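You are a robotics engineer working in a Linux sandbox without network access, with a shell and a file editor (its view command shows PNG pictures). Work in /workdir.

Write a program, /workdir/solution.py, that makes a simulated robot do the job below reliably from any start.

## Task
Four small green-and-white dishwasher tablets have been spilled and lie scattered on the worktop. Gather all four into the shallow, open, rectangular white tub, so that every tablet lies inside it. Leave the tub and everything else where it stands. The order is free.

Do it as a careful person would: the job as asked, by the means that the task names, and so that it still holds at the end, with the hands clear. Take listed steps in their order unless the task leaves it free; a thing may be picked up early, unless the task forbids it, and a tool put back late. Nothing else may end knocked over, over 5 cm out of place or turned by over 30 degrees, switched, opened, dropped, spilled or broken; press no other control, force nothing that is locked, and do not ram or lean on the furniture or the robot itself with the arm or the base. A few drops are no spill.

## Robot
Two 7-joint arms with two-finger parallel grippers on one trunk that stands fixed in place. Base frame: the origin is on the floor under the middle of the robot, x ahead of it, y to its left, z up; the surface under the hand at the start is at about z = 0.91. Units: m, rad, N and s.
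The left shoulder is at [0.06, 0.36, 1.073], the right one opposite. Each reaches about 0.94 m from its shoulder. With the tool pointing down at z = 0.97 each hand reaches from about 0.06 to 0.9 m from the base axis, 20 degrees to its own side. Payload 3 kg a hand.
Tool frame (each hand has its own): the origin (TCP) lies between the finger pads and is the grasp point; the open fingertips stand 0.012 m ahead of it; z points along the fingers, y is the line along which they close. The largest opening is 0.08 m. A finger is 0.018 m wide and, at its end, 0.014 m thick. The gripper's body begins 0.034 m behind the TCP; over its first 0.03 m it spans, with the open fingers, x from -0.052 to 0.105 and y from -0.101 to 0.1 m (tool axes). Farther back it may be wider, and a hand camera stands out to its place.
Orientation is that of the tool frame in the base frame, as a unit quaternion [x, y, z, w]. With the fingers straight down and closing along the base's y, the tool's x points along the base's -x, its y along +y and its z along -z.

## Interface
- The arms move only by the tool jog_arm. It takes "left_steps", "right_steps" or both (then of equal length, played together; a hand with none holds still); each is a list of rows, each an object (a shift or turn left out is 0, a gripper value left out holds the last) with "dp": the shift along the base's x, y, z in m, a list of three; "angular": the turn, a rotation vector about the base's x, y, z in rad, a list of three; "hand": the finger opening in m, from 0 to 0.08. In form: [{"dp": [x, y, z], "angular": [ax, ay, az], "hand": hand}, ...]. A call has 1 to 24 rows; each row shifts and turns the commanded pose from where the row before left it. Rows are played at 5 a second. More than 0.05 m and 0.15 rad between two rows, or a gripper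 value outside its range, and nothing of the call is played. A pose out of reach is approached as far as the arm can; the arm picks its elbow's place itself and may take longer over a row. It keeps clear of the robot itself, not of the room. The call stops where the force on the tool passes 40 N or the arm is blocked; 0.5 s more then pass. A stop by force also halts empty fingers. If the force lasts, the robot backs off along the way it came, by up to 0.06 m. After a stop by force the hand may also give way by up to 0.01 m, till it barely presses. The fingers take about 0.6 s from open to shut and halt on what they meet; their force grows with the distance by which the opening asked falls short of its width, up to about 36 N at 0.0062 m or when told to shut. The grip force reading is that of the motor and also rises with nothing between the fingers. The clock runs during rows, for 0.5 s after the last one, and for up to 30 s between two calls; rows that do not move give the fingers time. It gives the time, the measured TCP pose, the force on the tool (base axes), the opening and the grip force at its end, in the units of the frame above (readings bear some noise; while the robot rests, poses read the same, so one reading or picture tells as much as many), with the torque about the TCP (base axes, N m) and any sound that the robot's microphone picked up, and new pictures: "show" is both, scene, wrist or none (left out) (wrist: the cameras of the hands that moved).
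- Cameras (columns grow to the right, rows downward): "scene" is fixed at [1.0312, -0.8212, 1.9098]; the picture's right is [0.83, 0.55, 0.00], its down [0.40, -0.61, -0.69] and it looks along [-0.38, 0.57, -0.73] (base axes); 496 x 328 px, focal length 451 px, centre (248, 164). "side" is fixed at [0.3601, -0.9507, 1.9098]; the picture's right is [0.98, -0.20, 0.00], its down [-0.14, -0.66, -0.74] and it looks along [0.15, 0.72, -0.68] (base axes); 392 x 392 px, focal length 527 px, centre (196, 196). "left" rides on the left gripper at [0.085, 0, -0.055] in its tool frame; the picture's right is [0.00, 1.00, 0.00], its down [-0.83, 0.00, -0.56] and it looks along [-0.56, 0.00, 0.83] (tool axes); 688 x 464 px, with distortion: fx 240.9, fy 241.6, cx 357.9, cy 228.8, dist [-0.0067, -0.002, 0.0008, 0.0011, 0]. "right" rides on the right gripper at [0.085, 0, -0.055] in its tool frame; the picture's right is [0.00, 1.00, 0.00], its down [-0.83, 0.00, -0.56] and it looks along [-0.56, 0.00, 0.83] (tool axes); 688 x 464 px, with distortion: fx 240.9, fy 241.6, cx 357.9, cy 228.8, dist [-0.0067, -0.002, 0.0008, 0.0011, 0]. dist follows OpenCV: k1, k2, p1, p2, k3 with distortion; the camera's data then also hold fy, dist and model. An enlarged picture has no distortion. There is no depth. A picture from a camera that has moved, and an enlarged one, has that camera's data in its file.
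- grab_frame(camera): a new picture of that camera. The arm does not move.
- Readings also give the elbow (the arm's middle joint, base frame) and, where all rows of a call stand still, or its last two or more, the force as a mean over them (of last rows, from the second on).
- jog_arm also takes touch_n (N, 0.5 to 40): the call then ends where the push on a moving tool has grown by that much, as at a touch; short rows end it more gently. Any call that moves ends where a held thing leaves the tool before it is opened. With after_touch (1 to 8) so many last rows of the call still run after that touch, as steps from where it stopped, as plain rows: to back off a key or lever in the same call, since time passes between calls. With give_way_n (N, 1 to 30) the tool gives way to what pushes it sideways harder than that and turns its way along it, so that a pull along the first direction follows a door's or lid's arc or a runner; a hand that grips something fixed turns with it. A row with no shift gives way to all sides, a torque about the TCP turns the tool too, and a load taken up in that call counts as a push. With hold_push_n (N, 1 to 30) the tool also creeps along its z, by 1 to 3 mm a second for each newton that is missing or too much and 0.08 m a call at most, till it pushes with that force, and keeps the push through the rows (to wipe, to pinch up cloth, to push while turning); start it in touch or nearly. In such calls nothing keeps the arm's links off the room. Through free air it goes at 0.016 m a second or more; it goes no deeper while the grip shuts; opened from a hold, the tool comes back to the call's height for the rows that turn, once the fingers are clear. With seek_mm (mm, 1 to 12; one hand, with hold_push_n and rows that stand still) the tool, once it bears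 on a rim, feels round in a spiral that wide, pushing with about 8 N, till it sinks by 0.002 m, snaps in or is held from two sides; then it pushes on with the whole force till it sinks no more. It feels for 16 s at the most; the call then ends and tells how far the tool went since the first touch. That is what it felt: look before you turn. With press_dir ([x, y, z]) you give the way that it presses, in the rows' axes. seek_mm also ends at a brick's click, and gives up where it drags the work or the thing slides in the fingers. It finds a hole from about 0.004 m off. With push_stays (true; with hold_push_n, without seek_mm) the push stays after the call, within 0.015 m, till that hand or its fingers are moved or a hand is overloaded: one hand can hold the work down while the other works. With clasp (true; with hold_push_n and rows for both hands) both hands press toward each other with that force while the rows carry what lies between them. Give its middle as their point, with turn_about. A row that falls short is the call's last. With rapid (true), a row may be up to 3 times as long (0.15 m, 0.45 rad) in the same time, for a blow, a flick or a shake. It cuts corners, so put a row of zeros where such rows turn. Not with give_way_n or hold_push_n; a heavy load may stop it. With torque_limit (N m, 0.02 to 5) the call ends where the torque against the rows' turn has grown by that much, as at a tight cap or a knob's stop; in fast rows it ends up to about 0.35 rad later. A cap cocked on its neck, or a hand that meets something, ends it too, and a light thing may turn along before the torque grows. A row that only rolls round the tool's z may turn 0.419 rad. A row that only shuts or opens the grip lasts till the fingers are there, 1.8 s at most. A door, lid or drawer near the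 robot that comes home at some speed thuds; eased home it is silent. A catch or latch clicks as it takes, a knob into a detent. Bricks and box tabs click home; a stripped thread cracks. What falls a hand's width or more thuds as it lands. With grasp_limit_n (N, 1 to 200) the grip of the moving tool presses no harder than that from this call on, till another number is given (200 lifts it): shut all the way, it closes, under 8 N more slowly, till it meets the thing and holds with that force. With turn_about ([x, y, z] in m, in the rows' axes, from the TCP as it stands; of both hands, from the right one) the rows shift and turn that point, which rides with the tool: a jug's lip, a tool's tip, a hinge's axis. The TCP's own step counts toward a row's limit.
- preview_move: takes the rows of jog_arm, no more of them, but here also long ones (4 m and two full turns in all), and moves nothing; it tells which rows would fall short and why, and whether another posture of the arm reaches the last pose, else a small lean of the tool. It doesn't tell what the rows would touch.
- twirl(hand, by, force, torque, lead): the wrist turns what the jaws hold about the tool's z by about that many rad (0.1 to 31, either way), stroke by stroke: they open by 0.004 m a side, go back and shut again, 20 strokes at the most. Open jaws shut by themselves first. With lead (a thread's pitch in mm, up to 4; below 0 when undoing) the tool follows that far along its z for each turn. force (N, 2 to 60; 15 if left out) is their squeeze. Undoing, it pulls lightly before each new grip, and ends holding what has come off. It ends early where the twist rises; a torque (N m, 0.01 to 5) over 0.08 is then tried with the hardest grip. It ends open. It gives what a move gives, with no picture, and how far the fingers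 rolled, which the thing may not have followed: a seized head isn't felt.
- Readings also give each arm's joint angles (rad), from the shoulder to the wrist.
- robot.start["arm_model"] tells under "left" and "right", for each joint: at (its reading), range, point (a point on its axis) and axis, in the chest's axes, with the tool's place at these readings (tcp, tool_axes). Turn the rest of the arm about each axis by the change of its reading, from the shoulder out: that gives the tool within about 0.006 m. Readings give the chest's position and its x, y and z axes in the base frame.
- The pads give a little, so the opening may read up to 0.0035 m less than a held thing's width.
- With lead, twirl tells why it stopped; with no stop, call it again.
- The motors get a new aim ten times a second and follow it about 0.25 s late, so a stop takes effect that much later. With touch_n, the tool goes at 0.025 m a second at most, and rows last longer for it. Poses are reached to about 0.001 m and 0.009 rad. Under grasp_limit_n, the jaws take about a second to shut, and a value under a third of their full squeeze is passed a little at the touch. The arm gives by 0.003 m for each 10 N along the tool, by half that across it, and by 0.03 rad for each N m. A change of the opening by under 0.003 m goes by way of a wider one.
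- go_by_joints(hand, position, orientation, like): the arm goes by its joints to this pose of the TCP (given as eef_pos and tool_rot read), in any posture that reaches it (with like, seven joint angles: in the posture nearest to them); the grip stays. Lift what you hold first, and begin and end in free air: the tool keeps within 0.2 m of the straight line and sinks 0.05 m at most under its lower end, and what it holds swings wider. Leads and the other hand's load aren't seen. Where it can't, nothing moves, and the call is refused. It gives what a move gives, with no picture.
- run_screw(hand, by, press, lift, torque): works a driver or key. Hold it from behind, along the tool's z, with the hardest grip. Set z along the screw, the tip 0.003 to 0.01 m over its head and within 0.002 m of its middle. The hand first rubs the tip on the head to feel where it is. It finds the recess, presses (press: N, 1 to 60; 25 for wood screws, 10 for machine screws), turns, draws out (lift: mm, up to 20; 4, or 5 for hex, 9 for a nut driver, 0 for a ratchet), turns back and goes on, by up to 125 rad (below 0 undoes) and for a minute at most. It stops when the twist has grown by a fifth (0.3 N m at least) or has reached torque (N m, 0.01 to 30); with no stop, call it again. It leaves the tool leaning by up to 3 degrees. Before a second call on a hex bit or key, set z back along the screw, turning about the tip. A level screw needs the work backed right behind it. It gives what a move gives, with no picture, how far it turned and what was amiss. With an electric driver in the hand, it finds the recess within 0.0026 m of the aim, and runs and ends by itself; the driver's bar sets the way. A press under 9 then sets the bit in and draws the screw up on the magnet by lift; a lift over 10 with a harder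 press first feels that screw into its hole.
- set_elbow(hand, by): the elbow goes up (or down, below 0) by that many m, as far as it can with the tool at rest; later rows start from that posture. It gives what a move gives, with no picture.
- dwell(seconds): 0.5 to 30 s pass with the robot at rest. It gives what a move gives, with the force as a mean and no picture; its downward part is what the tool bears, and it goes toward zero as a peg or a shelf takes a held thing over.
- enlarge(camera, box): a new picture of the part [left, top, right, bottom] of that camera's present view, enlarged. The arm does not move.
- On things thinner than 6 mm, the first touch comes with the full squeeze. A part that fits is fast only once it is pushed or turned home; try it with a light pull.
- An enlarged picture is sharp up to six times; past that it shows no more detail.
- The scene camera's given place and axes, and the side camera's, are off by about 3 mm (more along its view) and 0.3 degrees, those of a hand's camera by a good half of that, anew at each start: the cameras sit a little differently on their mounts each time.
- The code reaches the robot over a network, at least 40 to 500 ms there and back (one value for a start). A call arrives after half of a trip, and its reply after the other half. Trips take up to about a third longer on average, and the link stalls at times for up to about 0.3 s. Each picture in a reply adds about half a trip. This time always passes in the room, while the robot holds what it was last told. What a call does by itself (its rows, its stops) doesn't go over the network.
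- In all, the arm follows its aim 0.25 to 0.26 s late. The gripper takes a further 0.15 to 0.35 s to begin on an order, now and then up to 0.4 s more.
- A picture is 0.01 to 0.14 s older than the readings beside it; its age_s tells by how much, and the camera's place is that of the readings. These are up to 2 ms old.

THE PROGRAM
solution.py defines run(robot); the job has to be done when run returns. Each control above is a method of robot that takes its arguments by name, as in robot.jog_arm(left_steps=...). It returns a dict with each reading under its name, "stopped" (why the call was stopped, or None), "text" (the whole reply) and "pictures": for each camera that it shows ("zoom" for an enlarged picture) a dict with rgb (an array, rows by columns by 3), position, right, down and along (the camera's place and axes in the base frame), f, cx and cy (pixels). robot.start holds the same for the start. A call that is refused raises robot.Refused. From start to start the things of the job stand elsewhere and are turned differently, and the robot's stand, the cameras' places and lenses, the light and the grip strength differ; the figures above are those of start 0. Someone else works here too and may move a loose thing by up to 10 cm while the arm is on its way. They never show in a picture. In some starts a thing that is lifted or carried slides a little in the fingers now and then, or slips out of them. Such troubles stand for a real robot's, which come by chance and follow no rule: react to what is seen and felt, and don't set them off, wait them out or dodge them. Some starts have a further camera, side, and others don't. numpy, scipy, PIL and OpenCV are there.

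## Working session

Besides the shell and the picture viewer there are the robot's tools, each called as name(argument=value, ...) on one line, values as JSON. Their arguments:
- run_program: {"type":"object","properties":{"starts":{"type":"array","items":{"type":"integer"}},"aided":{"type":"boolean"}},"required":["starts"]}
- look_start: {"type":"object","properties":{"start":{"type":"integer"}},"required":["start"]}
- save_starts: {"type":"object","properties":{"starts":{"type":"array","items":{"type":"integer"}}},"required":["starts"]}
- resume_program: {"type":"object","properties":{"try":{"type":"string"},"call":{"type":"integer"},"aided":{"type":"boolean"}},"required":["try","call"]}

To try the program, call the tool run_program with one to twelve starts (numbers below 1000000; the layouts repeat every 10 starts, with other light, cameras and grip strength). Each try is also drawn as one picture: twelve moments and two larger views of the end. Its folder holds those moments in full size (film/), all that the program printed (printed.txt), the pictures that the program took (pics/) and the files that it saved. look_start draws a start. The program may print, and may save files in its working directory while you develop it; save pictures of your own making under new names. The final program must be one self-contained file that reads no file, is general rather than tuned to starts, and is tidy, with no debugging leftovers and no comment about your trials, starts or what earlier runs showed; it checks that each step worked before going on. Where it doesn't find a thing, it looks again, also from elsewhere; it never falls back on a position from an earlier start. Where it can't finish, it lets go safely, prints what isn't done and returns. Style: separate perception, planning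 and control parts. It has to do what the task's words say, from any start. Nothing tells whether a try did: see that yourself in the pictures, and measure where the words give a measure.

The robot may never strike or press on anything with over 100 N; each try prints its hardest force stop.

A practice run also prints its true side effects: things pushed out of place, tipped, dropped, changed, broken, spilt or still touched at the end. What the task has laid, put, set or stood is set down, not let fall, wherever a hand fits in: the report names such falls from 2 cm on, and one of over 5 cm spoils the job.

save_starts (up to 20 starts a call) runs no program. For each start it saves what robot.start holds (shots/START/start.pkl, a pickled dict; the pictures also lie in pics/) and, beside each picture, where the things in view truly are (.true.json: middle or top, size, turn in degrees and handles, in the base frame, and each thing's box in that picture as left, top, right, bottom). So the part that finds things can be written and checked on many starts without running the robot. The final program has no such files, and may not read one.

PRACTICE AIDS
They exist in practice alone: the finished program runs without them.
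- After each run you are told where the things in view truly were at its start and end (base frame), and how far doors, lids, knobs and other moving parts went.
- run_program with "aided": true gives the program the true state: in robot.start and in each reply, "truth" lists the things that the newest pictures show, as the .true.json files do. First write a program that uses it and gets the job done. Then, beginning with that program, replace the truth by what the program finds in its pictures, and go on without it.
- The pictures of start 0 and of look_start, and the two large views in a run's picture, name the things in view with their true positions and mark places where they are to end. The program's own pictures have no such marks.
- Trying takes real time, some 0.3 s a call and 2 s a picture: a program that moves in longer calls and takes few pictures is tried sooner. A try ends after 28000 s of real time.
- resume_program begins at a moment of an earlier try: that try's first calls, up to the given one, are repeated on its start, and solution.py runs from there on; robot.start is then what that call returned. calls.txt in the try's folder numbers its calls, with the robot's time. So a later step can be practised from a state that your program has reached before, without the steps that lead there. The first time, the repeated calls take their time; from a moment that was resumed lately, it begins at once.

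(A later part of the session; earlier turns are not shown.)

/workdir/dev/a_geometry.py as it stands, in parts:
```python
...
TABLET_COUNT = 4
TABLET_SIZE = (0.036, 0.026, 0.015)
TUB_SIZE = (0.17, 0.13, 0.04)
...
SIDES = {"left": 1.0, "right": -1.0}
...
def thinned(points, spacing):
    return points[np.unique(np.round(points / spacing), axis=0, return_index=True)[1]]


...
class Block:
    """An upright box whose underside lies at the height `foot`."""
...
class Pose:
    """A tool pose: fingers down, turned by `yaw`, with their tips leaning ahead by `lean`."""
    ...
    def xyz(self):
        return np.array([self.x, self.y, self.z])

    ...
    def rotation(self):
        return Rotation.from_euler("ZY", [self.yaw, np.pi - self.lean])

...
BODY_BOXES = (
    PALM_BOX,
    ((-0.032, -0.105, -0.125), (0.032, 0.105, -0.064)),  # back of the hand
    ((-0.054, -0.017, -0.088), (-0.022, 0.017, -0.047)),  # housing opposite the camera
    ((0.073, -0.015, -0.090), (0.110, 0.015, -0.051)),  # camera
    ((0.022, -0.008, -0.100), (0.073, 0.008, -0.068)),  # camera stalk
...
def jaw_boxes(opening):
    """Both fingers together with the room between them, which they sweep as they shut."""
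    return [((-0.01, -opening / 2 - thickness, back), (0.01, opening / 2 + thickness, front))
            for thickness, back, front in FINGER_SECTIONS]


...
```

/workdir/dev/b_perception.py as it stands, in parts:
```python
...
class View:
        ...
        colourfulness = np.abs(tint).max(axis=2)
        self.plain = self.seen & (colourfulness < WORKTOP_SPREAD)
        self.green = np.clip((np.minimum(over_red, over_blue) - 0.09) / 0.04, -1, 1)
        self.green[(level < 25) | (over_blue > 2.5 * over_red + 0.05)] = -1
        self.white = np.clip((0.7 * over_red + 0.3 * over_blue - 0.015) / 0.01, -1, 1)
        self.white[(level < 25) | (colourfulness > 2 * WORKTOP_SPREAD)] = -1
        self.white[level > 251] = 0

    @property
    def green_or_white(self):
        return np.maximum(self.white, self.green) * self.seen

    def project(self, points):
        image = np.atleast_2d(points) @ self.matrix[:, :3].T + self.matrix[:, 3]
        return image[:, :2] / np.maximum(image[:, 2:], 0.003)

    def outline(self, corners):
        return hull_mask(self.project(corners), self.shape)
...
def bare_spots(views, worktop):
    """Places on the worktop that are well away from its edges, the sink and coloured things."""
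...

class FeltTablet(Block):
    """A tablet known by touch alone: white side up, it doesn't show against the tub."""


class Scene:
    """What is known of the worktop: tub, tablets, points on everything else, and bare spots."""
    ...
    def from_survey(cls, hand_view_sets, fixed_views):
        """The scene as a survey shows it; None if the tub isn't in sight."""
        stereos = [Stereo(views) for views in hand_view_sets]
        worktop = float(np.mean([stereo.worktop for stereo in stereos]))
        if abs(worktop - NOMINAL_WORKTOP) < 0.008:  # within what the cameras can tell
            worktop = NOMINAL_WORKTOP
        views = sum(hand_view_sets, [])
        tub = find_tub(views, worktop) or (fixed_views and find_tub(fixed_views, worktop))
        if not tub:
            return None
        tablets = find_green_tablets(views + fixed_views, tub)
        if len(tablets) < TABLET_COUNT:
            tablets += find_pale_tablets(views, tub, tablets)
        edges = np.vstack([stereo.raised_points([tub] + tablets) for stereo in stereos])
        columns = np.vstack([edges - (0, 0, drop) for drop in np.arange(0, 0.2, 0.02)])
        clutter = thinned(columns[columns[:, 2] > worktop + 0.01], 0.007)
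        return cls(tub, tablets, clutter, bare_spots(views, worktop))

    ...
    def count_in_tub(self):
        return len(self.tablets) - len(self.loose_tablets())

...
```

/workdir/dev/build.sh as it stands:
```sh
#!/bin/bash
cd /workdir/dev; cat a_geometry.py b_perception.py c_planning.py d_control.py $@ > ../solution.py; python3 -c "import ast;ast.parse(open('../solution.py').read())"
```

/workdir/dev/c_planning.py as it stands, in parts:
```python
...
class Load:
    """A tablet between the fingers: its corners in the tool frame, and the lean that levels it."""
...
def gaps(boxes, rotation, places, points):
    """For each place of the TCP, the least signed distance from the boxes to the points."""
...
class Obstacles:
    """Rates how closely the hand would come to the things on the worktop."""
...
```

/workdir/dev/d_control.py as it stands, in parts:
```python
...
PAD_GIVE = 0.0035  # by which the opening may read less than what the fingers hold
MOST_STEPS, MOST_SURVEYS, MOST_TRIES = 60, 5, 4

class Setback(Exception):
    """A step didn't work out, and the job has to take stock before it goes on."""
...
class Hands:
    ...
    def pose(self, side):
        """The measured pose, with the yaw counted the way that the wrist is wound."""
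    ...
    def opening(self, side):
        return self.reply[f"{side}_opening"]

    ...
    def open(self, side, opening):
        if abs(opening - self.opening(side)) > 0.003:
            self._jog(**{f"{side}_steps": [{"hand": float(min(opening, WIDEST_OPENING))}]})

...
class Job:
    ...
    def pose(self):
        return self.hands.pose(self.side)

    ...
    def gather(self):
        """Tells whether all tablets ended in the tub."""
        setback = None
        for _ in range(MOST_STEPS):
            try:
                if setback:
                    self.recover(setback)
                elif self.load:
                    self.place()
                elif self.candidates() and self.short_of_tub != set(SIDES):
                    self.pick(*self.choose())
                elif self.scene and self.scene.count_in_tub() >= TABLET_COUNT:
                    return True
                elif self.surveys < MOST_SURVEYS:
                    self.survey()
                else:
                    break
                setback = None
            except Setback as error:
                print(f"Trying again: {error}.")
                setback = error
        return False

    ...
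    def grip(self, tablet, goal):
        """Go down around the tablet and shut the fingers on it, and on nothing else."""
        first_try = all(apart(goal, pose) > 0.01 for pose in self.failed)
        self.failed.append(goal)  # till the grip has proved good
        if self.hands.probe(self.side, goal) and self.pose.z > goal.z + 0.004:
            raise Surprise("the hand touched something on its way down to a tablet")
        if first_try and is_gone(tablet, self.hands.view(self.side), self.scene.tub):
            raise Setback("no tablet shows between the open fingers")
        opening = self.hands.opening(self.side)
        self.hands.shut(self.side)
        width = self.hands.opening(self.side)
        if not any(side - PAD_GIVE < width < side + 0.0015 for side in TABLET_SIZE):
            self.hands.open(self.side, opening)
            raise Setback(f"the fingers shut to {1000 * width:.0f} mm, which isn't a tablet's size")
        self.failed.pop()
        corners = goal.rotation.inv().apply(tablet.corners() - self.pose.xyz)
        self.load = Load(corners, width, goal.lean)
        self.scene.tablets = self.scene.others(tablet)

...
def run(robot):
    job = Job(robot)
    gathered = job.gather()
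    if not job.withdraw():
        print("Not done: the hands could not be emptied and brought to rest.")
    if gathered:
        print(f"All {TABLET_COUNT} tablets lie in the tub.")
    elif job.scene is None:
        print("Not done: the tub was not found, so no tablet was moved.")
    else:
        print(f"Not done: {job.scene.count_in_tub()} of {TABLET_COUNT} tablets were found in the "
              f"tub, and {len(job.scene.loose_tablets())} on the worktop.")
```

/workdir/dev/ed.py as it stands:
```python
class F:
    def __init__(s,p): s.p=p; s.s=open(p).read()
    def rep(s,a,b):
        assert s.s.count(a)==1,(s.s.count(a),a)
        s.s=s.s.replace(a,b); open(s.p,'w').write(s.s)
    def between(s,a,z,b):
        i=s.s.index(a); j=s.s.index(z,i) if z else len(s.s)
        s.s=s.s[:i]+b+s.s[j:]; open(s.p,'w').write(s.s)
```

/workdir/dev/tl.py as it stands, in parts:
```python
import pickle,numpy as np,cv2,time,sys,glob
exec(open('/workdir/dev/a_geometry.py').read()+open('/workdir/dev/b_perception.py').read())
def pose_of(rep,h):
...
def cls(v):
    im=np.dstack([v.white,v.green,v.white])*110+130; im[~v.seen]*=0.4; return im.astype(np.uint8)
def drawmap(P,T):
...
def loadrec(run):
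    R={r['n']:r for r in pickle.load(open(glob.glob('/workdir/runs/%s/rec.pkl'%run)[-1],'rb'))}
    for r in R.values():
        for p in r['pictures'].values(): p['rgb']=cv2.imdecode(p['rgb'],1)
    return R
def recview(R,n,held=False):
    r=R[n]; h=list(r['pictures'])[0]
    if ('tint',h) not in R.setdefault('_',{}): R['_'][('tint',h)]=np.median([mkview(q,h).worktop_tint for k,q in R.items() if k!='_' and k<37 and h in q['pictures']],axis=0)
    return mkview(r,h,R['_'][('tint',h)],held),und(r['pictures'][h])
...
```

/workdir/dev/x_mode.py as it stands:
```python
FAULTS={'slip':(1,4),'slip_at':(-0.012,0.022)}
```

run_program(starts=[47,41,46,49], aided=true)

```text
start 47: the program ran to its end; ended at 274 s after 149 calls; force stops 0; side effects: none; picture: runs/012_start47/film.png
truly, at the start (base frame, m): dishwasher tablet middle [0.745, -0.308, 0.917], turned -14.0 degrees; tablet tub middle [0.687, 0.046, 0.93], turned 77.0 degrees; dishwasher tablet middle [0.729, -0.152, 0.917], turned -117.0 degrees; dishwasher tablet middle [0.537, 0.155, 0.917], turned -171.0 degrees; dishwasher tablet middle [0.567, 0.297, 0.917], turned 136.0 degrees; tumbler middle [0.685, 0.215, 0.956], turned -90.0 degrees; mug middle [0.688, 0.325, 0.965], turned -150.0 degrees; measuring jug middle [0.725, 0.485, 0.982], turned -130.0 degrees; mug middle [0.701, -0.401, 0.772], turned 29.0 degrees; cereal bowl middle [0.84, 0.31, 0.944], turned -90.0 degrees
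truly, at the end (base frame, m): dishwasher tablet middle [0.681, 0.016, 0.927], turned 77.0 degrees; tablet tub middle [0.687, 0.046, 0.93], turned 77.0 degrees; dishwasher tablet middle [0.695, 0.074, 0.921], turned -103.0 degrees; dishwasher tablet middle [0.633, 0.051, 0.932], turned 165.0 degrees; dishwasher tablet middle [0.733, 0.035, 0.921], turned 167.0 degrees; measuring jug middle [0.725, 0.485, 0.982], turned -130.0 degrees; mug middle [0.688, 0.325, 0.965], turned -150.0 degrees; tumbler middle [0.685, 0.215, 0.956], turned -90.0 degrees
truly, parts that move: dial turns from 0 (shut) to 355 (open) degrees: 0 at the start, 0 to 0 on the way, 0 at the end; kettle switch turns from 0 (shut) to 14 (open) degrees: 0 at the start, 0 to 0 on the way, 0 at the end; kettle lid turns from 0 (shut) to 82 (open) degrees: -0 at the start, -0 to -0 on the way, -0 at the end; spray bottle trigger turns from 0 (shut) to 20 (open) degrees: -0 at the start, -0 to -0 on the way, -0 at the end; wide unit top drawer slides from 0 (shut) to 420 (open) mm: 0 at the start, 0 to 0 on the way, 0 at the end; wide unit middle drawer slides from 0 (shut) to 420 (open) mm: 0 at the start, 0 to 0 on the way, 0 at the end; soap pump slides from 0 (shut) to 13 (open) mm: -0 at the start, -0 to -0 on the way, -0 at the end
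FAULT slip 0.009 outside the rim
Trying again: made-up slip.
FAULT slip 0.020 outside the rim
Trying again: made-up slip.
All 4 tablets lie in the tub.

start 41: the program ran to its end; ended at 259 s after 165 calls; force stops 0; side effects: none; picture: runs/012_start41/film.png
truly, at the start (base frame, m): dishwasher tablet middle [0.607, -0.313, 0.917], turned 165.0 degrees; tablet tub middle [0.673, -0.026, 0.93], turned -177.0 degrees; dishwasher tablet middle [0.653, -0.256, 0.917], turned 44.0 degrees; dishwasher tablet middle [0.392, -0.129, 0.917], turned -139.0 degrees; dishwasher tablet middle [0.391, 0.254, 0.917], turned -150.0 degrees; tumbler middle [0.635, 0.165, 0.956], turned -90.0 degrees; mug middle [0.638, 0.275, 0.965], turned -150.0 degrees; cereal bowl middle [0.79, 0.26, 0.944], turned -90.0 degrees
truly, at the end (base frame, m): dishwasher tablet middle [0.676, -0.074, 0.921], turned -177.0 degrees; tablet tub middle [0.673, -0.026, 0.93], turned -177.0 degrees; dishwasher tablet middle [0.67, 0.033, 0.921], turned 93.0 degrees; dishwasher tablet middle [0.703, -0.025, 0.921], turned -178.0 degrees; dishwasher tablet middle [0.641, -0.028, 0.921], turned -178.0 degrees; measuring jug middle [0.675, 0.435, 0.982], turned -130.0 degrees; mug middle [0.638, 0.275, 0.965], turned -150.0 degrees; dial middle [0.748, 0.56, 0.958], turned to 0.0 degrees (shut 0.0, open 355.0); tumbler middle [0.635, 0.165, 0.956], turned -90.0 degrees; kitchen timer middle [0.748, 0.56, 0.927], turned -90.0 degrees
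truly, parts that move: dial turns from 0 (shut) to 355 (open) degrees: 0 at the start, 0 to 0 on the way, 0 at the end; kettle switch turns from 0 (shut) to 14 (open) degrees: 0 at the start, 0 to 0 on the way, 0 at the end; kettle lid turns from 0 (shut) to 82 (open) degrees: -0 at the start, -0 to -0 on the way, -0 at the end; spray bottle trigger turns from 0 (shut) to 20 (open) degrees: -0 at the start, -0 to -0 on the way, -0 at the end; wide unit top drawer slides from 0 (shut) to 420 (open) mm: 0 at the start, 0 to 0 on the way, 0 at the end
FAULT slip -0.005 outside the rim
Trying again: made-up slip.
FAULT slip 0.017 outside the rim
Trying again: made-up slip.
All 4 tablets lie in the tub.

start 46: the program ran to its end; ended at 190 s after 120 calls; force stops 0; side effects: dishwasher tablet was let fall 4 cm into its place; picture: runs/012_start46/film.png
truly, at the start (base frame, m): dishwasher tablet middle [0.797, -0.049, 0.917], turned -177.0 degrees; tablet tub middle [0.586, 0.025, 0.93], turned 68.0 degrees; dishwasher tablet middle [0.497, -0.228, 0.917], turned 54.0 degrees; dishwasher tablet middle [0.414, 0.302, 0.917], turned -22.0 degrees; dishwasher tablet middle [0.362, -0.016, 0.917], turned -80.0 degrees; tumbler middle [0.635, 0.265, 0.956], turned -90.0 degrees; mug middle [0.638, 0.375, 0.965], turned -150.0 degrees; measuring jug middle [0.675, 0.535, 0.982], turned -130.0 degrees; cereal bowl middle [0.79, 0.36, 0.944], turned -90.0 degrees; soap pump middle [1.029, -0.35, 1.092], slid to -0.0 (shut 0.0, open 0.013); mug middle [0.651, -0.351, 0.772], turned 29.0 degrees; spray boost button middle [0.752, -0.696, 1.164], slid to -0.0 (shut 0.0, open 0.002); spray head middle [0.77, -0.697, 1.159], slid to -0.0 (shut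 0.0, open 0.07)
truly, at the end (base frame, m): dishwasher tablet middle [0.627, 0.008, 0.932], turned 162.0 degrees; tablet tub middle [0.586, 0.025, 0.93], turned 68.0 degrees; dishwasher tablet middle [0.591, 0.045, 0.921], turned 67.0 degrees; dishwasher tablet middle [0.556, 0.089, 0.927], turned -24.0 degrees; dishwasher tablet middle [0.573, -0.007, 0.921], turned -112.0 degrees; mug middle [0.638, 0.375, 0.965], turned -150.0 degrees; measuring jug middle [0.675, 0.535, 0.982], turned -130.0 degrees; tumbler middle [0.635, 0.265, 0.956], turned -90.0 degrees; spray boost button middle [0.752, -0.696, 1.164], slid to -0.0 (shut 0.0, open 0.002)
truly, parts that move: soap pump slides from 0 (shut) to 13 (open) mm: -0 at the start, -0 to -0 on the way, -0 at the end; spray boost button slides from 0 (shut) to 2 (open) mm: -0 at the start, -0 to -0 on the way, -0 at the end; spray head slides from 0 (shut) to 70 (open) mm: -0 at the start, -0 to -0 on the way, -0 at the end; kettle switch turns from 0 (shut) to 14 (open) degrees: 0 at the start, 0 to 0 on the way, 0 at the end; spray bottle trigger turns from 0 (shut) to 20 (open) degrees: -0 at the start, -0 to -0 on the way, -0 at the end; dial turns from 0 (shut) to 355 (open) degrees: 0 at the start, 0 to 0 on the way, 0 at the end; kettle lid turns from 0 (shut) to 82 (open) degrees: -0 at the start, -0 to -0 on the way, -0 at the end; wide unit top drawer slides from 0 (shut) to 420 (open) mm: 0 at the start, 0 to 0 on the way, 0 at the end
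FAULT slip -0.009 outside the rim
Trying again: made-up slip.
FAULT slip -0.000 outside the rim
Trying again: made-up slip.
All 4 tablets lie in the tub.

start 49: the program ran to its end; ended at 628 s after 336 calls; force stops 0; side effects: dishwasher tablet was let fall 3 cm into its place; picture: runs/012_start49/film.png
truly, at the start (base frame, m): dishwasher tablet middle [0.796, -0.251, 0.917], turned -178.0 degrees; tablet tub middle [0.664, -0.034, 0.93], turned 177.0 degrees; dishwasher tablet middle [0.726, -0.209, 0.917], turned -12.0 degrees; dishwasher tablet middle [0.526, -0.07, 0.917], turned -120.0 degrees; dishwasher tablet middle [0.707, 0.11, 0.917], turned 164.0 degrees; tumbler middle [0.685, 0.215, 0.956], turned -90.0 degrees; mug middle [0.688, 0.325, 0.965], turned -150.0 degrees
truly, at the end (base frame, m): dishwasher tablet middle [0.632, -0.034, 0.921], turned 176.0 degrees; tablet tub middle [0.665, -0.034, 0.93], turned 177.0 degrees; dishwasher tablet middle [0.693, -0.033, 0.921], turned -4.0 degrees; dishwasher tablet middle [0.49, -0.01, 0.923], turned -102.0 degrees; dishwasher tablet middle [0.689, 0.031, 0.927], turned 174.0 degrees; measuring jug middle [0.725, 0.485, 0.982], turned -130.0 degrees; mug middle [0.688, 0.325, 0.965], turned -150.0 degrees; tumbler middle [0.685, 0.215, 0.956], turned -90.0 degrees
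truly, parts that move: dial turns from 0 (shut) to 355 (open) degrees: 0 at the start, 0 to 0 on the way, 0 at the end; kettle switch turns from 0 (shut) to 14 (open) degrees: 0 at the start, 0 to 0 on the way, 0 at the end; kettle lid turns from 0 (shut) to 82 (open) degrees: -0 at the start, -0 to -0 on the way, -0 at the end; spray bottle trigger turns from 0 (shut) to 20 (open) degrees: -0 at the start, -0 to -0 on the way, -0 at the end; wide unit top drawer slides from 0 (shut) to 420 (open) mm: 0 at the start, 0 to 0 on the way, 0 at the end
FAULT slip 0.008 outside the rim
Trying again: made-up slip.
FAULT slip -0.008 outside the rim
Trying again: made-up slip.
Trying again: the fingers shut to 38 mm, which isn't a tablet's size.
Trying again: the fingers shut to 38 mm, which isn't a tablet's size.
Trying again: the fingers shut to 38 mm, which isn't a tablet's size.
Trying again: the fingers shut to 38 mm, which isn't a tablet's size.
Trying again: the fingers shut to 38 mm, which isn't a tablet's size.
Trying again: the fingers shut to 38 mm, which isn't a tablet's size.
Trying again: the fingers shut to 38 mm, which isn't a tablet's size.
Trying again: the fingers shut to 38 mm, which isn't a tablet's size.
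Trying again: the fingers shut to 38 mm, which isn't a tablet's size.
Trying again: the fingers shut to 38 mm, which isn't a tablet's size.
Trying again: the fingers shut to 38 mm, which isn't a tablet's size.
Trying again: the fingers shut to 38 mm, which isn't a tablet's size.
Trying again: the fingers shut to 38 mm, which isn't a tablet's size.
Trying again: the fingers shut to 38 mm, which isn't a tablet's size.
Trying again: the fingers shut to 38 mm, which isn't a tablet's size.
Trying again: the fingers shut to 38 mm, which isn't a tablet's size.
Trying again: the fingers shut to 38 mm, which isn't a tablet's size.
Trying again: the fingers shut to 38 mm, which isn't a tablet's size.
Trying again: the fingers shut to 38 mm, which isn't a tablet's size.
Trying again: the fingers shut to 38 mm, which isn't a tablet's size.
Trying again: the fingers shut to 38 mm, which isn't a tablet's size.
Trying again: the fingers shut to 38 mm, which isn't a tablet's size.
Trying again: the fingers shut to 38 mm, which isn't a tablet's size.
Trying again: the fingers shut to 38 mm, which isn't a tablet's size.
Not done: 3 of 4 tablets were found in the tub, and 0 on the worktop.
```

```bash
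cd /workdir && awk '/made-up/{c++} c>=4' runs/012_start49/log.txt | grep -v '^    #' | cut -c1-220 | sed -n 1,60p
```

```text
> recover [made-up slip]
      truth (0.632 -0.034 0.921 176) TUB(0.664 -0.034 0.930 177) (0.693 -0.033 0.921 -4) (0.581 -0.028 0.923 -114) (0.689 0.031 0.927 174)
< look #96 [True [B(0.694 -0.032 -4) B(0.690 0.032 -6 (0.036, 0.015, 0.026)) B(0.633 -0.033 -4) B(0.590 -0.025 67 (0.026, 0.015, 0.036))]] | tub B(0.665 -0.033 87) 4
> pick [B(0.585 -0.029 66 (0.036, 0.015, 0.026)) right]
      truth (0.632 -0.034 0.921 176) TUB(0.664 -0.034 0.930 177) (0.693 -0.033 0.921 -4) (0.581 -0.028 0.923 -114) (0.689 0.031 0.927 174)
< look #99 [False [B(0.585 -0.029 65 (0.036, 0.015, 0.026)) B(0.606 -0.030 88 (0.026, 0.015, 0.036)) B(0.697 -0.034 -4)]] | tub B(0.665 -0.033 87) 4
> grip [B(0.585 -0.029 65 (0.036, 0.015, 0.026)) P(0.581 -0.029 0.926 y-10 l10)]
      truth (0.632 -0.034 0.921 176) TUB(0.664 -0.034 0.930 177) (0.693 -0.033 0.921 -4) (0.581 -0.028 0.923 -114) (0.689 0.031 0.927 174)
! grip Setback("the fingers shut to 38 mm, which isn't a tablet's size")
! pick Setback("the fingers shut to 38 mm, which isn't a tablet's size")
> recover [the fingers shut to 38 mm, which isn't a tablet's size]
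      truth (0.632 -0.034 0.921 176) TUB(0.664 -0.034 0.930 177) (0.693 -0.033 0.921 -4) (0.582 -0.028 0.923 -113) (0.689 0.031 0.927 174)
< look #106 [True [B(0.585 -0.029 67 (0.036, 0.015, 0.026)) B(0.635 -0.035 -4) B(0.696 -0.034 -6) B(0.692 0.030 -5 (0.036, 0.015, 0.026))]] | tub B(0.668 -0.036 87) 4
> pick [B(0.585 -0.029 67 (0.036, 0.015, 0.026)) right]
      truth (0.632 -0.034 0.921 176) TUB(0.664 -0.034 0.930 177) (0.693 -0.033 0.921 -4) (0.582 -0.028 0.923 -113) (0.689 0.031 0.927 174)
< look #110 [True [B(0.632 -0.035 -4) B(0.582 -0.029 68 (0.036, 0.015, 0.026)) B(0.692 -0.034 -4) B(0.688 0.030 -5 (0.036, 0.015, 0.026))]] | tub B(0.668 -0.036 87) 4
> grip [B(0.582 -0.029 68 (0.036, 0.015, 0.026)) P(0.582 -0.029 0.924 y173 l0)]
! grip Setback("the fingers shut to 38 mm, which isn't a tablet's size")
! pick Setback("the fingers shut to 38 mm, which isn't a tablet's size")
> recover [the fingers shut to 38 mm, which isn't a tablet's size]
      truth (0.632 -0.034 0.921 176) TUB(0.664 -0.034 0.930 177) (0.693 -0.033 0.921 -4) (0.581 -0.029 0.923 -113) (0.689 0.031 0.927 174)
< look #116 [True [B(0.632 -0.035 -4) B(0.688 0.031 -6 (0.036, 0.015, 0.026)) B(0.582 -0.029 67 (0.036, 0.015, 0.026)) B(0.692 -0.033 -3)]] | tub B(0.664 -0.035 87) 4
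> pick [B(0.582 -0.029 68 (0.036, 0.015, 0.026)) left]
      truth (0.632 -0.034 0.921 176) TUB(0.664 -0.034 0.930 177) (0.693 -0.033 0.921 -4) (0.581 -0.029 0.923 -113) (0.689 0.031 0.927 174)
< look #126 [True [B(0.634 -0.035 -4) B(0.582 -0.030 68 (0.036, 0.015, 0.026)) B(0.695 -0.034 -3) B(0.691 0.031 -8 (0.036, 0.015, 0.026))]] | tub B(0.664 -0.035 87) 4
> grip [B(0.582 -0.030 68 (0.036, 0.015, 0.026)) P(0.578 -0.029 0.924 y-187 l0)]
! grip Setback("the fingers shut to 38 mm, which isn't a tablet's size")
! pick Setback("the fingers shut to 38 mm, which isn't a tablet's size")
> recover [the fingers shut to 38 mm, which isn't a tablet's size]
      truth (0.632 -0.034 0.921 176) TUB(0.664 -0.034 0.930 177) (0.693 -0.033 0.921 -4) (0.581 -0.029 0.923 -113) (0.689 0.031 0.927 174)
< look #132 [True [B(0.634 -0.035 -3) B(0.583 -0.029 67 (0.036, 0.015, 0.026)) B(0.696 -0.034 -4) B(0.691 0.031 -6 (0.036, 0.015, 0.026))]] | tub B(0.666 -0.035 87) 4
> pick [B(0.582 -0.030 68 (0.036, 0.015, 0.026)) right]
      truth (0.632 -0.034 0.921 176) TUB(0.664 -0.034 0.930 177) (0.693 -0.033 0.921 -4) (0.581 -0.029 0.923 -113) (0.689 0.031 0.927 174)
< look #139 [False [B(0.585 -0.029 67 (0.036, 0.015, 0.026)) B(0.606 -0.036 88 (0.026, 0.015, 0.036)) B(0.697 -0.034 -4) B(0.692 0.031 -5 (0.036, 0.015, 0.026))]] | tub B(0.666 -0.035 87) 4
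> grip [B(0.585 -0.029 67 (0.036, 0.015, 0.026)) P(0.581 -0.028 0.924 y-8 l0)]
! grip Setback("the fingers shut to 38 mm, which isn't a tablet's size")
! pick Setback("the fingers shut to 38 mm, which isn't a tablet's size")
> recover [the fingers shut to 38 mm, which isn't a tablet's size]
      truth (0.632 -0.034 0.921 176) TUB(0.664 -0.034 0.930 177) (0.693 -0.033 0.921 -4) (0.581 -0.028 0.923 -112) (0.689 0.031 0.927 174)
< look #146 [True [B(0.585 -0.029 67 (0.036, 0.015, 0.026)) B(0.636 -0.035 -4) B(0.697 -0.034 -4) B(0.692 0.030 -6 (0.036, 0.015, 0.026))]] | tub B(0.668 -0.036 87) 4
> pick [B(0.585 -0.029 67 (0.036, 0.015, 0.026)) right]
      truth (0.632 -0.034 0.921 176) TUB(0.664 -0.034 0.930 177) (0.693 -0.033 0.921 -4) (0.581 -0.028 0.923 -112) (0.689 0.031 0.927 174)
< look #148 [True [B(0.584 -0.029 66 (0.036, 0.015, 0.026)) B(0.635 -0.035 -5) B(0.696 -0.034 -4)]] | tub B(0.668 -0.036 87) 4
> grip [B(0.584 -0.029 66 (0.036, 0.015, 0.026)) P(0.581 -0.029 0.924 y-9 l0)]
! grip Setback("the fingers shut to 38 mm, which isn't a tablet's size")
! pick Setback("the fingers shut to 38 mm, which isn't a tablet's size")
> recover [the fingers shut to 38 mm, which isn't a tablet's size]
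      truth (0.632 -0.034 0.921 176) TUB(0.664 -0.034 0.930 177) (0.693 -0.033 0.921 -4) (0.581 -0.029 0.923 -112) (0.689 0.031 0.927 174)
< look #154 [True [B(0.585 -0.030 68 (0.036, 0.015, 0.026)) B(0.635 -0.035 -4) B(0.696 -0.033 -3) B(0.693 0.031 -6 (0.036, 0.015, 0.026))]] | tub B(0.669 -0.035 87) 4
> pick [B(0.585 -0.030 68 (0.036, 0.015, 0.026)) right]
      truth (0.632 -0.034 0.921 176) TUB(0.664 -0.034 0.930 177) (0.693 -0.033 0.921 -4) (0.581 -0.029 0.923 -112) (0.689 0.031 0.927 174)
< look #156 [True [B(0.585 -0.030 67 (0.036, 0.015, 0.026)) B(0.697 -0.034 -4)]] | tub B(0.669 -0.035 87) 4
> grip [B(0.585 -0.030 67 (0.036, 0.015, 0.026)) P(0.581 -0.029 0.924 y-8 l0)]
! grip Setback("the fingers shut to 38 mm, which isn't a tablet's size")
! pick Setback("the fingers shut to 38 mm, which isn't a tablet's size")
> recover [the fingers shut to 38 mm, which isn't a tablet's size]
      truth (0.632 -0.034 0.921 176) TUB(0.664 -0.034 0.930 177) (0.693 -0.033 0.921 -4) (0.581 -0.030 0.923 -111) (0.689 0.031 0.927 174)
< look #162 [True [B(0.585 -0.031 70 (0.036, 0.015, 0.026)) B(0.635 -0.035 -4) B(0.696 -0.034 -3) B(0.693 0.031 -6 (0.036, 0.015, 0.026))]] | tub B(0.669 -0.035 86) 4
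> pick [B(0.585 -0.031 70 (0.036, 0.015, 0.026)) right]
      truth (0.632 -0.034 0.921 176) TUB(0.664 -0.034 0.930 177) (0.693 -0.033 0.921 -4) (0.581 -0.030 0.923 -111) (0.689 0.031 0.927 174)
```

```bash
cd /workdir && cat > /tmp/e5.py <<'EOF'
exec(open('/workdir/dev/ed.py').read())
f=F('/workdir/dev/d_control.py')
f.between('        width = self.hands.opening(self.side)\n','        self.load = Load(','''        width = self.hands.opening(self.side)
        corners = goal.rotation.inv().apply(tablet.corners() - self.pose.xyz)
        spans = [*TABLET_SIZE, np.ptp(corners[:, 1])]
        if not any(span - PAD_GIVE < width < span + 0.0015 for span in spans):
            self.hands.open(self.side, opening)
            raise Setback(f"the fingers shut to {1000 * width:.0f} mm, which isn't a tablet's size")
        self.failed.pop()
''')
f.rep("MOST_STEPS, MOST_SURVEYS, MOST_TRIES = 60, 5, 4","MOST_STEPS, MOST_SETBACKS, MOST_SURVEYS, MOST_TRIES = 120, 24, 5, 4")
f.rep("        setback = None\n        for _ in range(MOST_STEPS):","        setback, setbacks = None, 0\n        for _ in range(MOST_STEPS):")
f.rep('''                print(f"Trying again: {error}.")
                setback = error
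''','''                print(f"Setback: {error}.")
                setback, setbacks = error, setbacks + 1
                if setbacks == MOST_SETBACKS:
                    break
''')
f.rep('''print(f"Trying again: {error}.")''','''print(f"Setback: {error}.")''')
f.between('        print(f"Not done: {job.scene.count_in_tub()} of',None,'''        missing = TABLET_COUNT - job.scene.count_in_tub()
        print(f"Not done: {missing} of the tablets could not be found or brought into the tub.")
''')
EOF
python3 /tmp/e5.py; echo "FAULTS={'short':(2,)}" > dev/x_mode.py; dev/build.sh x_mode.py y_faults.py z_debug.py; awk 'length>100' dev/[a-d]_*.py
```

```text
(no output)
```

run_program(starts=[60,62,67], aided=true)

```text
start 60: the program ran to its end; ended at 285 s after 261 calls; force stops 0; side effects: none; picture: runs/013_start60/film.png
truly, at the start (base frame, m): dishwasher tablet middle [0.804, -0.283, 0.917], turned -134.0 degrees; tablet tub middle [0.773, 0.059, 0.93], turned 114.0 degrees; dishwasher tablet middle [0.516, -0.255, 0.917], turned -99.0 degrees; dishwasher tablet middle [0.617, 0.076, 0.917], turned -176.0 degrees; dishwasher tablet middle [0.449, -0.055, 0.917], turned 50.0 degrees; tumbler middle [0.685, 0.215, 0.956], turned -90.0 degrees; mug middle [0.701, -0.401, 0.772], turned 29.0 degrees
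truly, at the end (base frame, m): dishwasher tablet middle [0.804, -0.283, 0.917], turned -134.0 degrees; tablet tub middle [0.773, 0.059, 0.93], turned 114.0 degrees; dishwasher tablet middle [0.78, 0.045, 0.921], turned -125.0 degrees; dishwasher tablet middle [0.819, 0.08, 0.921], turned -156.0 degrees; dishwasher tablet middle [0.725, 0.037, 0.921], turned 24.0 degrees; measuring jug middle [0.725, 0.485, 0.982], turned -130.0 degrees; mug middle [0.688, 0.325, 0.965], turned -150.0 degrees; tumbler middle [0.685, 0.215, 0.956], turned -90.0 degrees
truly, parts that move: dial turns from 0 (shut) to 355 (open) degrees: 0 at the start, 0 to 0 on the way, 0 at the end; kettle switch turns from 0 (shut) to 14 (open) degrees: 0 at the start, 0 to 0 on the way, 0 at the end; kettle lid turns from 0 (shut) to 82 (open) degrees: -0 at the start, -0 to -0 on the way, -0 at the end; spray bottle trigger turns from 0 (shut) to 20 (open) degrees: -0 at the start, -0 to -0 on the way, -0 at the end; wide unit top drawer slides from 0 (shut) to 420 (open) mm: 0 at the start, 0 to 0 on the way, 0 at the end
FAULT short right
Setback: the right hand reaches no free spot in the tub.
Not done: 1 of the tablets could not be found or brought into the tub.

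start 62: the program ran to its end; ended at 209 s after 124 calls; force stops 0; side effects: none; picture: runs/013_start62/film.png
truly, at the start (base frame, m): dishwasher tablet middle [0.612, -0.291, 0.917], turned -101.0 degrees; tablet tub middle [0.699, 0.019, 0.93], turned 107.0 degrees; dishwasher tablet middle [0.387, 0.007, 0.917], turned -70.0 degrees; dishwasher tablet middle [0.503, 0.02, 0.917], turned -147.0 degrees; dishwasher tablet middle [0.42, 0.112, 0.917], turned -28.0 degrees; tumbler middle [0.635, 0.165, 0.956], turned -90.0 degrees; mug middle [0.638, 0.275, 0.965], turned -150.0 degrees; measuring jug middle [0.675, 0.435, 0.982], turned -130.0 degrees; cereal bowl middle [0.79, 0.26, 0.944], turned -90.0 degrees
truly, at the end (base frame, m): dishwasher tablet middle [0.716, -0.01, 0.921], turned -74.0 degrees; tablet tub middle [0.7, 0.025, 0.93], turned 106.0 degrees; dishwasher tablet middle [0.662, -0.003, 0.921], turned 20.0 degrees; dishwasher tablet middle [0.67, 0.044, 0.921], turned 133.0 degrees; dishwasher tablet middle [0.746, 0.035, 0.921], turned 16.0 degrees; measuring jug middle [0.675, 0.435, 0.982], turned -130.0 degrees; mug middle [0.638, 0.275, 0.965], turned -150.0 degrees; dial middle [0.748, 0.56, 0.958], turned to 0.0 degrees (shut 0.0, open 355.0); kitchen timer middle [0.748, 0.56, 0.927], turned -90.0 degrees
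truly, parts that move: dial turns from 0 (shut) to 355 (open) degrees: 0 at the start, 0 to 0 on the way, 0 at the end; kettle switch turns from 0 (shut) to 14 (open) degrees: 0 at the start, 0 to 0 on the way, 0 at the end; kettle lid turns from 0 (shut) to 82 (open) degrees: -0 at the start, -0 to -0 on the way, -0 at the end; spray bottle trigger turns from 0 (shut) to 20 (open) degrees: -0 at the start, -0 to -0 on the way, -0 at the end; wide unit top drawer slides from 0 (shut) to 420 (open) mm: 0 at the start, 0 to 0 on the way, 0 at the end; wide unit middle drawer slides from 0 (shut) to 420 (open) mm: 0 at the start, 0 to 0 on the way, 0 at the end
FAULT short left
Setback: the tablet didn't come to rest at the expected height.
All 4 tablets lie in the tub.

start 67: the program ran to its end; ended at 169 s after 107 calls; force stops 0; side effects: none; picture: runs/013_start67/film.png
truly, at the start (base frame, m): dishwasher tablet middle [0.745, -0.308, 0.917], turned -14.0 degrees; tablet tub middle [0.687, 0.046, 0.93], turned 77.0 degrees; dishwasher tablet middle [0.729, -0.152, 0.917], turned -117.0 degrees; dishwasher tablet middle [0.537, 0.155, 0.917], turned -171.0 degrees; dishwasher tablet middle [0.567, 0.297, 0.917], turned 136.0 degrees; mug middle [0.688, 0.325, 0.965], turned -150.0 degrees; tumbler middle [0.685, 0.215, 0.956], turned -90.0 degrees; measuring jug middle [0.725, 0.485, 0.982], turned -130.0 degrees; cereal bowl middle [0.84, 0.31, 0.944], turned -90.0 degrees
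truly, at the end (base frame, m): dishwasher tablet middle [0.695, 0.077, 0.921], turned 77.0 degrees; tablet tub middle [0.687, 0.046, 0.93], turned 77.0 degrees; dishwasher tablet middle [0.698, 0.01, 0.921], turned -102.0 degrees; dishwasher tablet middle [0.738, 0.033, 0.921], turned 167.0 degrees; dishwasher tablet middle [0.642, 0.047, 0.921], turned 167.0 degrees; measuring jug middle [0.725, 0.485, 0.982], turned -130.0 degrees; mug middle [0.688, 0.325, 0.965], turned -150.0 degrees; tumbler middle [0.685, 0.215, 0.956], turned -90.0 degrees
truly, parts that move: dial turns from 0 (shut) to 355 (open) degrees: 0 at the start, 0 to 0 on the way, 0 at the end; kettle switch turns from 0 (shut) to 14 (open) degrees: 0 at the start, 0 to 0 on the way, 0 at the end; kettle lid turns from 0 (shut) to 82 (open) degrees: -0 at the start, -0 to -0 on the way, -0 at the end; wide unit top drawer slides from 0 (shut) to 420 (open) mm: 0 at the start, 0 to 0 on the way, 0 at the end; wide unit middle drawer slides from 0 (shut) to 420 (open) mm: 0 at the start, 0 to 0 on the way, 0 at the end; soap pump slides from 0 (shut) to 13 (open) mm: -0 at the start, -0 to -0 on the way, -0 at the end; spray bottle trigger turns from 0 (shut) to 20 (open) degrees: -0 at the start, -0 to -0 on the way, -0 at the end
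FAULT short left
All 4 tablets lie in the tub.
```

```bash
cd /workdir && grep -n "scene\|put_aside\|^!" runs/013_start60/log.txt | cut -c1-200; grep -B22 -A12 "^! set_down" runs/013_start62/log.txt | cut -c1-220
```

```text
2:  scene B(0.774 0.059 24) [B(0.617 0.077 3) B(0.517 -0.255 81) B(0.450 -0.055 52) B(0.804 -0.283 45)] 2066
36:> put_aside []
43:! place Setback('the right hand reaches no free spot in the tub')
129:  scene B(0.774 0.059 25) [B(0.725 0.038 24) B(0.780 0.046 55) B(0.804 -0.282 46) B(0.818 0.082 25)] 2321
157:  scene B(0.774 0.059 24) [B(0.804 -0.283 45) B(0.724 0.038 24) B(0.780 0.046 55) B(0.819 0.081 26)] 2885
185:  scene B(0.773 0.058 24) [B(0.724 0.038 25) B(0.804 -0.283 47) B(0.779 0.046 55) B(0.818 0.082 22)] 2217
213:  scene B(0.773 0.060 24) [B(0.725 0.038 24) B(0.780 0.046 56) B(0.804 -0.282 46) B(0.818 0.082 25)] 2290
      truth (0.612 -0.291 0.917 -101) TUB(0.699 0.019 0.930 107) (0.662 0.000 0.921 9) (0.503 0.020 0.917 -147) (0.745 0.031 0.921 17)
< look #75 [False [B(0.504 0.020 33)]] | tub B(0.699 0.018 17) 4
> grip [B(0.504 0.020 33) P(0.504 0.020 0.924 y33 l0)]
    #76 119.8 left [0.5049, 0.0204, 0.9227] open 0.0523 ff 0 f [0.6, 0.4, 0.7] elb 1.36 q7 1.17  
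      truth (0.612 -0.291 0.917 -101) TUB(0.699 0.019 0.930 107) (0.662 0.000 0.921 9) (0.503 0.020 0.917 -147) (0.745 0.031 0.921 17)
    #78 122.2 left [0.5049, 0.0204, 0.9228] open 0.0257 ff 23 f [0.4, -0.3, 0.3] elb 1.36 q7 1.16  
> place []
    #79 124.6 left [0.5046, 0.0215, 1.0206] open 0.0257 ff 23 f [0.0, 0.4, -1.1] elb 1.38 q7 1.20  
    #80 128.5 left [0.6588, 0.0456, 1.0215] open 0.0257 ff 23 f [-0.3, 0.5, -0.9] elb 1.35 q7 -1.21  
    #81 129.8 left [0.6604, 0.0464, 0.98] open 0.0257 ff 23 f [0.4, 0.3, -0.2] elb 1.34 q7 -1.26  
      truth (0.612 -0.291 0.917 -101) TUB(0.699 0.019 0.930 107) (0.662 0.000 0.921 9) (0.661 0.046 0.975 107) (0.745 0.031 0.921 17)
< look #82 [False [B(0.747 0.029 15)]] | tub B(0.699 0.018 17) 3
    #83 131.9 left [0.6604, 0.0462, 1.0021] open 0.0257 ff 22 f [0.2, -0.5, -0.4] elb 1.34 q7 -1.23  
    #84 133.1 left [0.6678, 0.0361, 1.0] open 0.0257 ff 23 f [-0.7, -0.1, 0.7] elb 1.34 q7 -1.22  
    #85 134.2 left [0.6706, 0.033, 0.9806] open 0.0257 ff 23 f [0.8, 1.5, -0.4] elb 1.33 q7 -1.23  
      truth (0.612 -0.291 0.917 -101) TUB(0.699 0.019 0.930 107) (0.662 0.000 0.921 9) (0.671 0.032 0.975 107) (0.745 0.031 0.921 17)
< look #86 [True [B(0.745 0.028 17) B(0.660 -0.003 10)]] | tub B(0.699 0.018 17) 3
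    #87 136.5 left [0.6672, 0.0336, 1.0014] open 0.0257 ff 23 f [-0.1, -0.4, 0.2] elb 1.34 q7 -1.20  
    #88 137.6 left [0.6692, 0.0411, 1.0006] open 0.0257 ff 23 f [0.0, 0.5, 0.0] elb 1.34 q7 -1.23  
    #89 138.8 left [0.6687, 0.0417, 0.9804] open 0.0257 ff 23 f [0.7, 0.7, 0.2] elb 1.33 q7 -1.24  
> set_down [P(0.669 0.041 0.934 y-73 l26)]
    #90 141.3 left [0.669, 0.0416, 0.9514] open 0.0257 ff 22 f [-0.3, -0.1, 0.2] elb 1.32 q7 -1.30 stopped in row 9 (left hand): the force on the tool changed by as much as was asked; the commanded pose now li 
! set_down Setback("the tablet didn't come to rest at the expected height")
! place Setback("the tablet didn't come to rest at the expected height")
> recover [the tablet didn't come to rest at the expected height]
    #91 142.6 left [0.6684, 0.0407, 0.9874] open 0.0257 ff 23 f [-0.3, -0.1, 0.1] elb 1.33 q7 -1.26  
      truth (0.612 -0.291 0.917 -101) TUB(0.699 0.019 0.930 107) (0.662 0.000 0.921 9) (0.669 0.040 0.982 107) (0.745 0.031 0.921 17)
< look #92 [False [B(0.746 0.029 16) B(0.660 -0.003 10)]] | tub B(0.699 0.018 17) 3
> place []
    #93 144.6 left [0.6684, 0.0409, 1.0085] open 0.0257 ff 23 f [1.0, -0.9, -0.7] elb 1.34 q7 -1.23  
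    #94 146.6 left [0.6665, 0.043, 1.0083] open 0.0257 ff 23 f [0.4, 0.2, -0.2] elb 1.34 q7 -0.47  
    #95 147.7 left [0.6688, 0.0406, 0.988] open 0.0257 ff 22 f [-0.1, -0.9, 0.3] elb 1.34 q7 -0.46  
      truth (0.612 -0.291 0.917 -101) TUB(0.699 0.019 0.930 107) (0.662 0.000 0.921 9) (0.669 0.041 0.982 137) (0.745 0.031 0.921 17)
< look #96 [True [B(0.661 -0.003 9) B(0.745 0.028 16)]] | tub B(0.699 0.018 17) 3
> set_down [P(0.669 0.041 0.940 y-43 l18)]
```

```bash
cd /workdir && grep -A14 "P(0.669 0.041 0.940" runs/013_start62/log.txt | cut -c1-200; cat > /tmp/c.py <<'EOF'
exec(open('/workdir/dev/tl.py').read()); exec(open('/workdir/dev/c_planning.py').read())
tub=Block(0.699,0.019,np.radians(17),0.91,TUB_SIZE); T=[Block(0.662,0,np.radians(9),0.914,TABLET_SIZE),Block(0.745,0.031,np.radians(17),0.914,TABLET_SIZE)]
C=np.load('/workdir/runs/013_start62/clutter.npy'); sc=Scene(tub,T,C,None); ob=Obstacles(sc,T)
for p in (Pose(0.669,0.0416,0.9514,np.radians(-73),np.radians(26)),Pose(0.669,0.041,0.934,np.radians(-73),np.radians(26)),Pose(0.669,0.041,0.934,np.radians(-43),np.radians(18))):
    G=lambda b,pts: np.round([gaps([x],p.rotation,p.xyz[None],pts)[0]*1e3 for x in b],1)
    print('jaw walls',G(jaw_boxes(0.0257),ob.walls),'tabs',G(jaw_boxes(0.0257),ob.tablets),'body',G(BODY_BOXES,ob.walls),'clutter',G(BODY_BOXES,C))
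R=loadrec('013_start62'); cv2.imwrite('/tmp/o.png',np.hstack([recview(R,n)[1] for n in (86,92)])[...,::-1])
EOF
python3 /tmp/c.py
```

```text
> set_down [P(0.669 0.041 0.940 y-43 l18)]
    #97 151.0 left [0.6699, 0.0411, 0.9497] open 0.0257 ff 23 f [0.0, 0.0, 0.5] elb 1.32 q7 -0.49  
    #98 154.0 left [0.6679, 0.0419, 0.9327] open 0.0257 ff 23 f [-0.7, -0.8, 1.1] elb 1.32 q7 -0.53 stopped in row 12 (left hand): the force on the tool changed by as much as was asked; the commanded 
    #99 155.3 left [0.6679, 0.0419, 0.9326] open 0.0334 ff 0 f [0.5, -0.1, -0.1] elb 1.32 q7 -0.53  
    #100 156.7 left [0.667, 0.042, 0.9798] open 0.0334 ff 0 f [0.1, -0.4, 0.0] elb 1.33 q7 -0.47  
    #101 158.6 left [0.6528, 0.0496, 1.0754] open 0.0334 ff 0 f [-0.5, -0.4, 0.3] elb 1.36 q7 -0.41  
      truth (0.612 -0.291 0.917 -101) TUB(0.700 0.025 0.930 106) (0.662 -0.003 0.921 20) (0.670 0.044 0.921 133) (0.746 0.035 0.921 16)
< look #102 [True [B(0.669 0.043 -49) B(0.660 -0.005 21) B(0.745 0.034 17) B(0.609 -0.297 82)]] | tub B(0.699 0.022 16) 4
> pick [B(0.610 -0.289 79) right]
    #103 161.4 left [0.648, 0.0525, 1.0945] open 0.0334 ff 0 f [0.3, -0.4, -0.3] elb 1.37 q7 -0.39  
    #104 164.0 left [0.4436, 0.2557, 1.0956] open 0.0334 ff 0 f [-0.3, -0.3, 0.4] elb 1.37 q7 -0.48  
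    #105 166.4 left [0.4429, 0.2566, 1.095] open 0.0334 ff 0 f [-0.3, 0.2, 0.0] elb 1.39 q7 0.28  
    #106 168.6 left [0.3806, 0.461, 1.0951] open 0.0334 ff 0 f [0.1, -0.4, -0.1] elb 1.36 q7 -0.09  
    #107 169.9 left [0.3805, 0.4594, 1.1602] open 0.0334 ff 0 f [0.2, -0.3, -1.1] elb 1.36 q7 -0.09  
    #108 171.8 right [0.3794, -0.4611, 1.0749] open 0.0519 ff 0 f [0.0, -0.7, 0.3] elb 1.37 q7 -0.29  
jaw walls [20.  19.9 22.3] tabs [18.5 30.  30. ] body [22.4 30.  30.  30.  30.  30. ] clutter [30.  30.  30.   7.7 14.7 19.9]
jaw walls [21.2 14.1 12.8] tabs [ 8.9 27.1 30. ] body [ 5.1 30.  30.  30.  30.  30. ] clutter [30.  24.9 30.   2.1 14.5  2.7]
jaw walls [11.3  2.7  3. ] tabs [ 0.4 18.4 28.2] body [ 9.6 30.  30.  30.  30.  30. ] clutter [29.9 12.7 30.  11.4 19.4 18.4]
```

View /tmp/o.png

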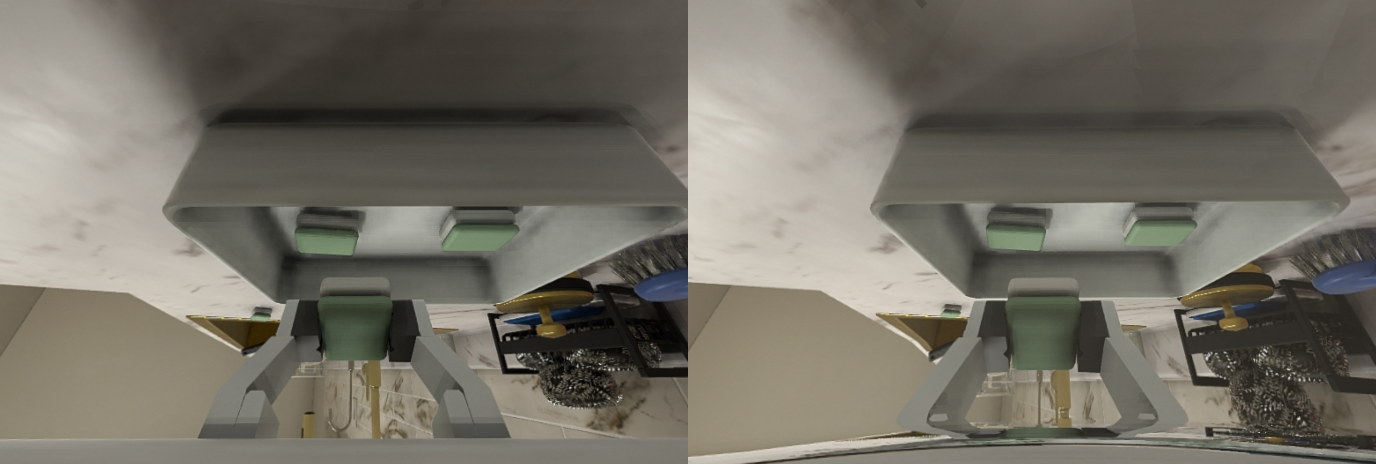

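```bash
cd /workdir && cat > /tmp/e6.py <<'EOF'
exec(open('/workdir/dev/ed.py').read())
f=F('/workdir/dev/b_perception.py')
f.between("        columns = np.vstack([edges","    @property\n    def worktop","""        return cls(tub, tablets, solid_under(edges, worktop), bare_spots(views, worktop))

""")
f.rep('''class FeltTablet(Block):''','''def solid_under(edges, worktop):
    """Points that wall these edges in down to the worktop, and close the mouths of vessels."""
    level_pairs = KDTree(edges * (1, 1, 8)).query_pairs(0.09, output_type="ndarray")
    lids = thinned(edges[level_pairs].mean(axis=1), 0.02)
    walls = np.vstack([edges - (0, 0, drop) for drop in np.arange(0, 0.2, 0.02)])
    return np.vstack([thinned(walls[walls[:, 2] > worktop + 0.01], 0.007), lids])


class FeltTablet(Block):''')
EOF
python3 /tmp/e6.py; cat > /tmp/m.py <<'EOF'
exec(open('/workdir/dev/tl.py').read())
print(solid_under(np.empty((0,3)),0.91).shape)
ims=[]
for run in ('013_start62','013_start60','012_start49','012_start46'):
    R=loadrec(run); V={h:[recview(R,n)[0] for n in list(R) if n!='_' and n<37 and h in R[n]['pictures']] for h in SIDES}
    t0=time.time(); sc=Scene.from_survey(list(V.values()),[]); print(run,len(sc.clutter),len(sc.bare),time.time()-t0)
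    T={(t['name'],tuple(t['centre'])):t for n in R if n!='_' and n<37 for t in R[n]['truth']}
    ims.append(drawmap(sc.clutter,T.values()))
    if run=='012_start49': np.save('/tmp/clutter19.npy',sc.clutter)
cv2.imwrite('/tmp/o.png',np.vstack([np.hstack(ims[:2]),np.hstack(ims[2:])]))
EOF
python3 /tmp/m.py
```

```text
(0, 3)
013_start62 3247 771 4.622804403305054
013_start60 2373 702 4.540161609649658
012_start49 2502 680 4.32806658744812
012_start46 2553 701 5.469111204147339
```

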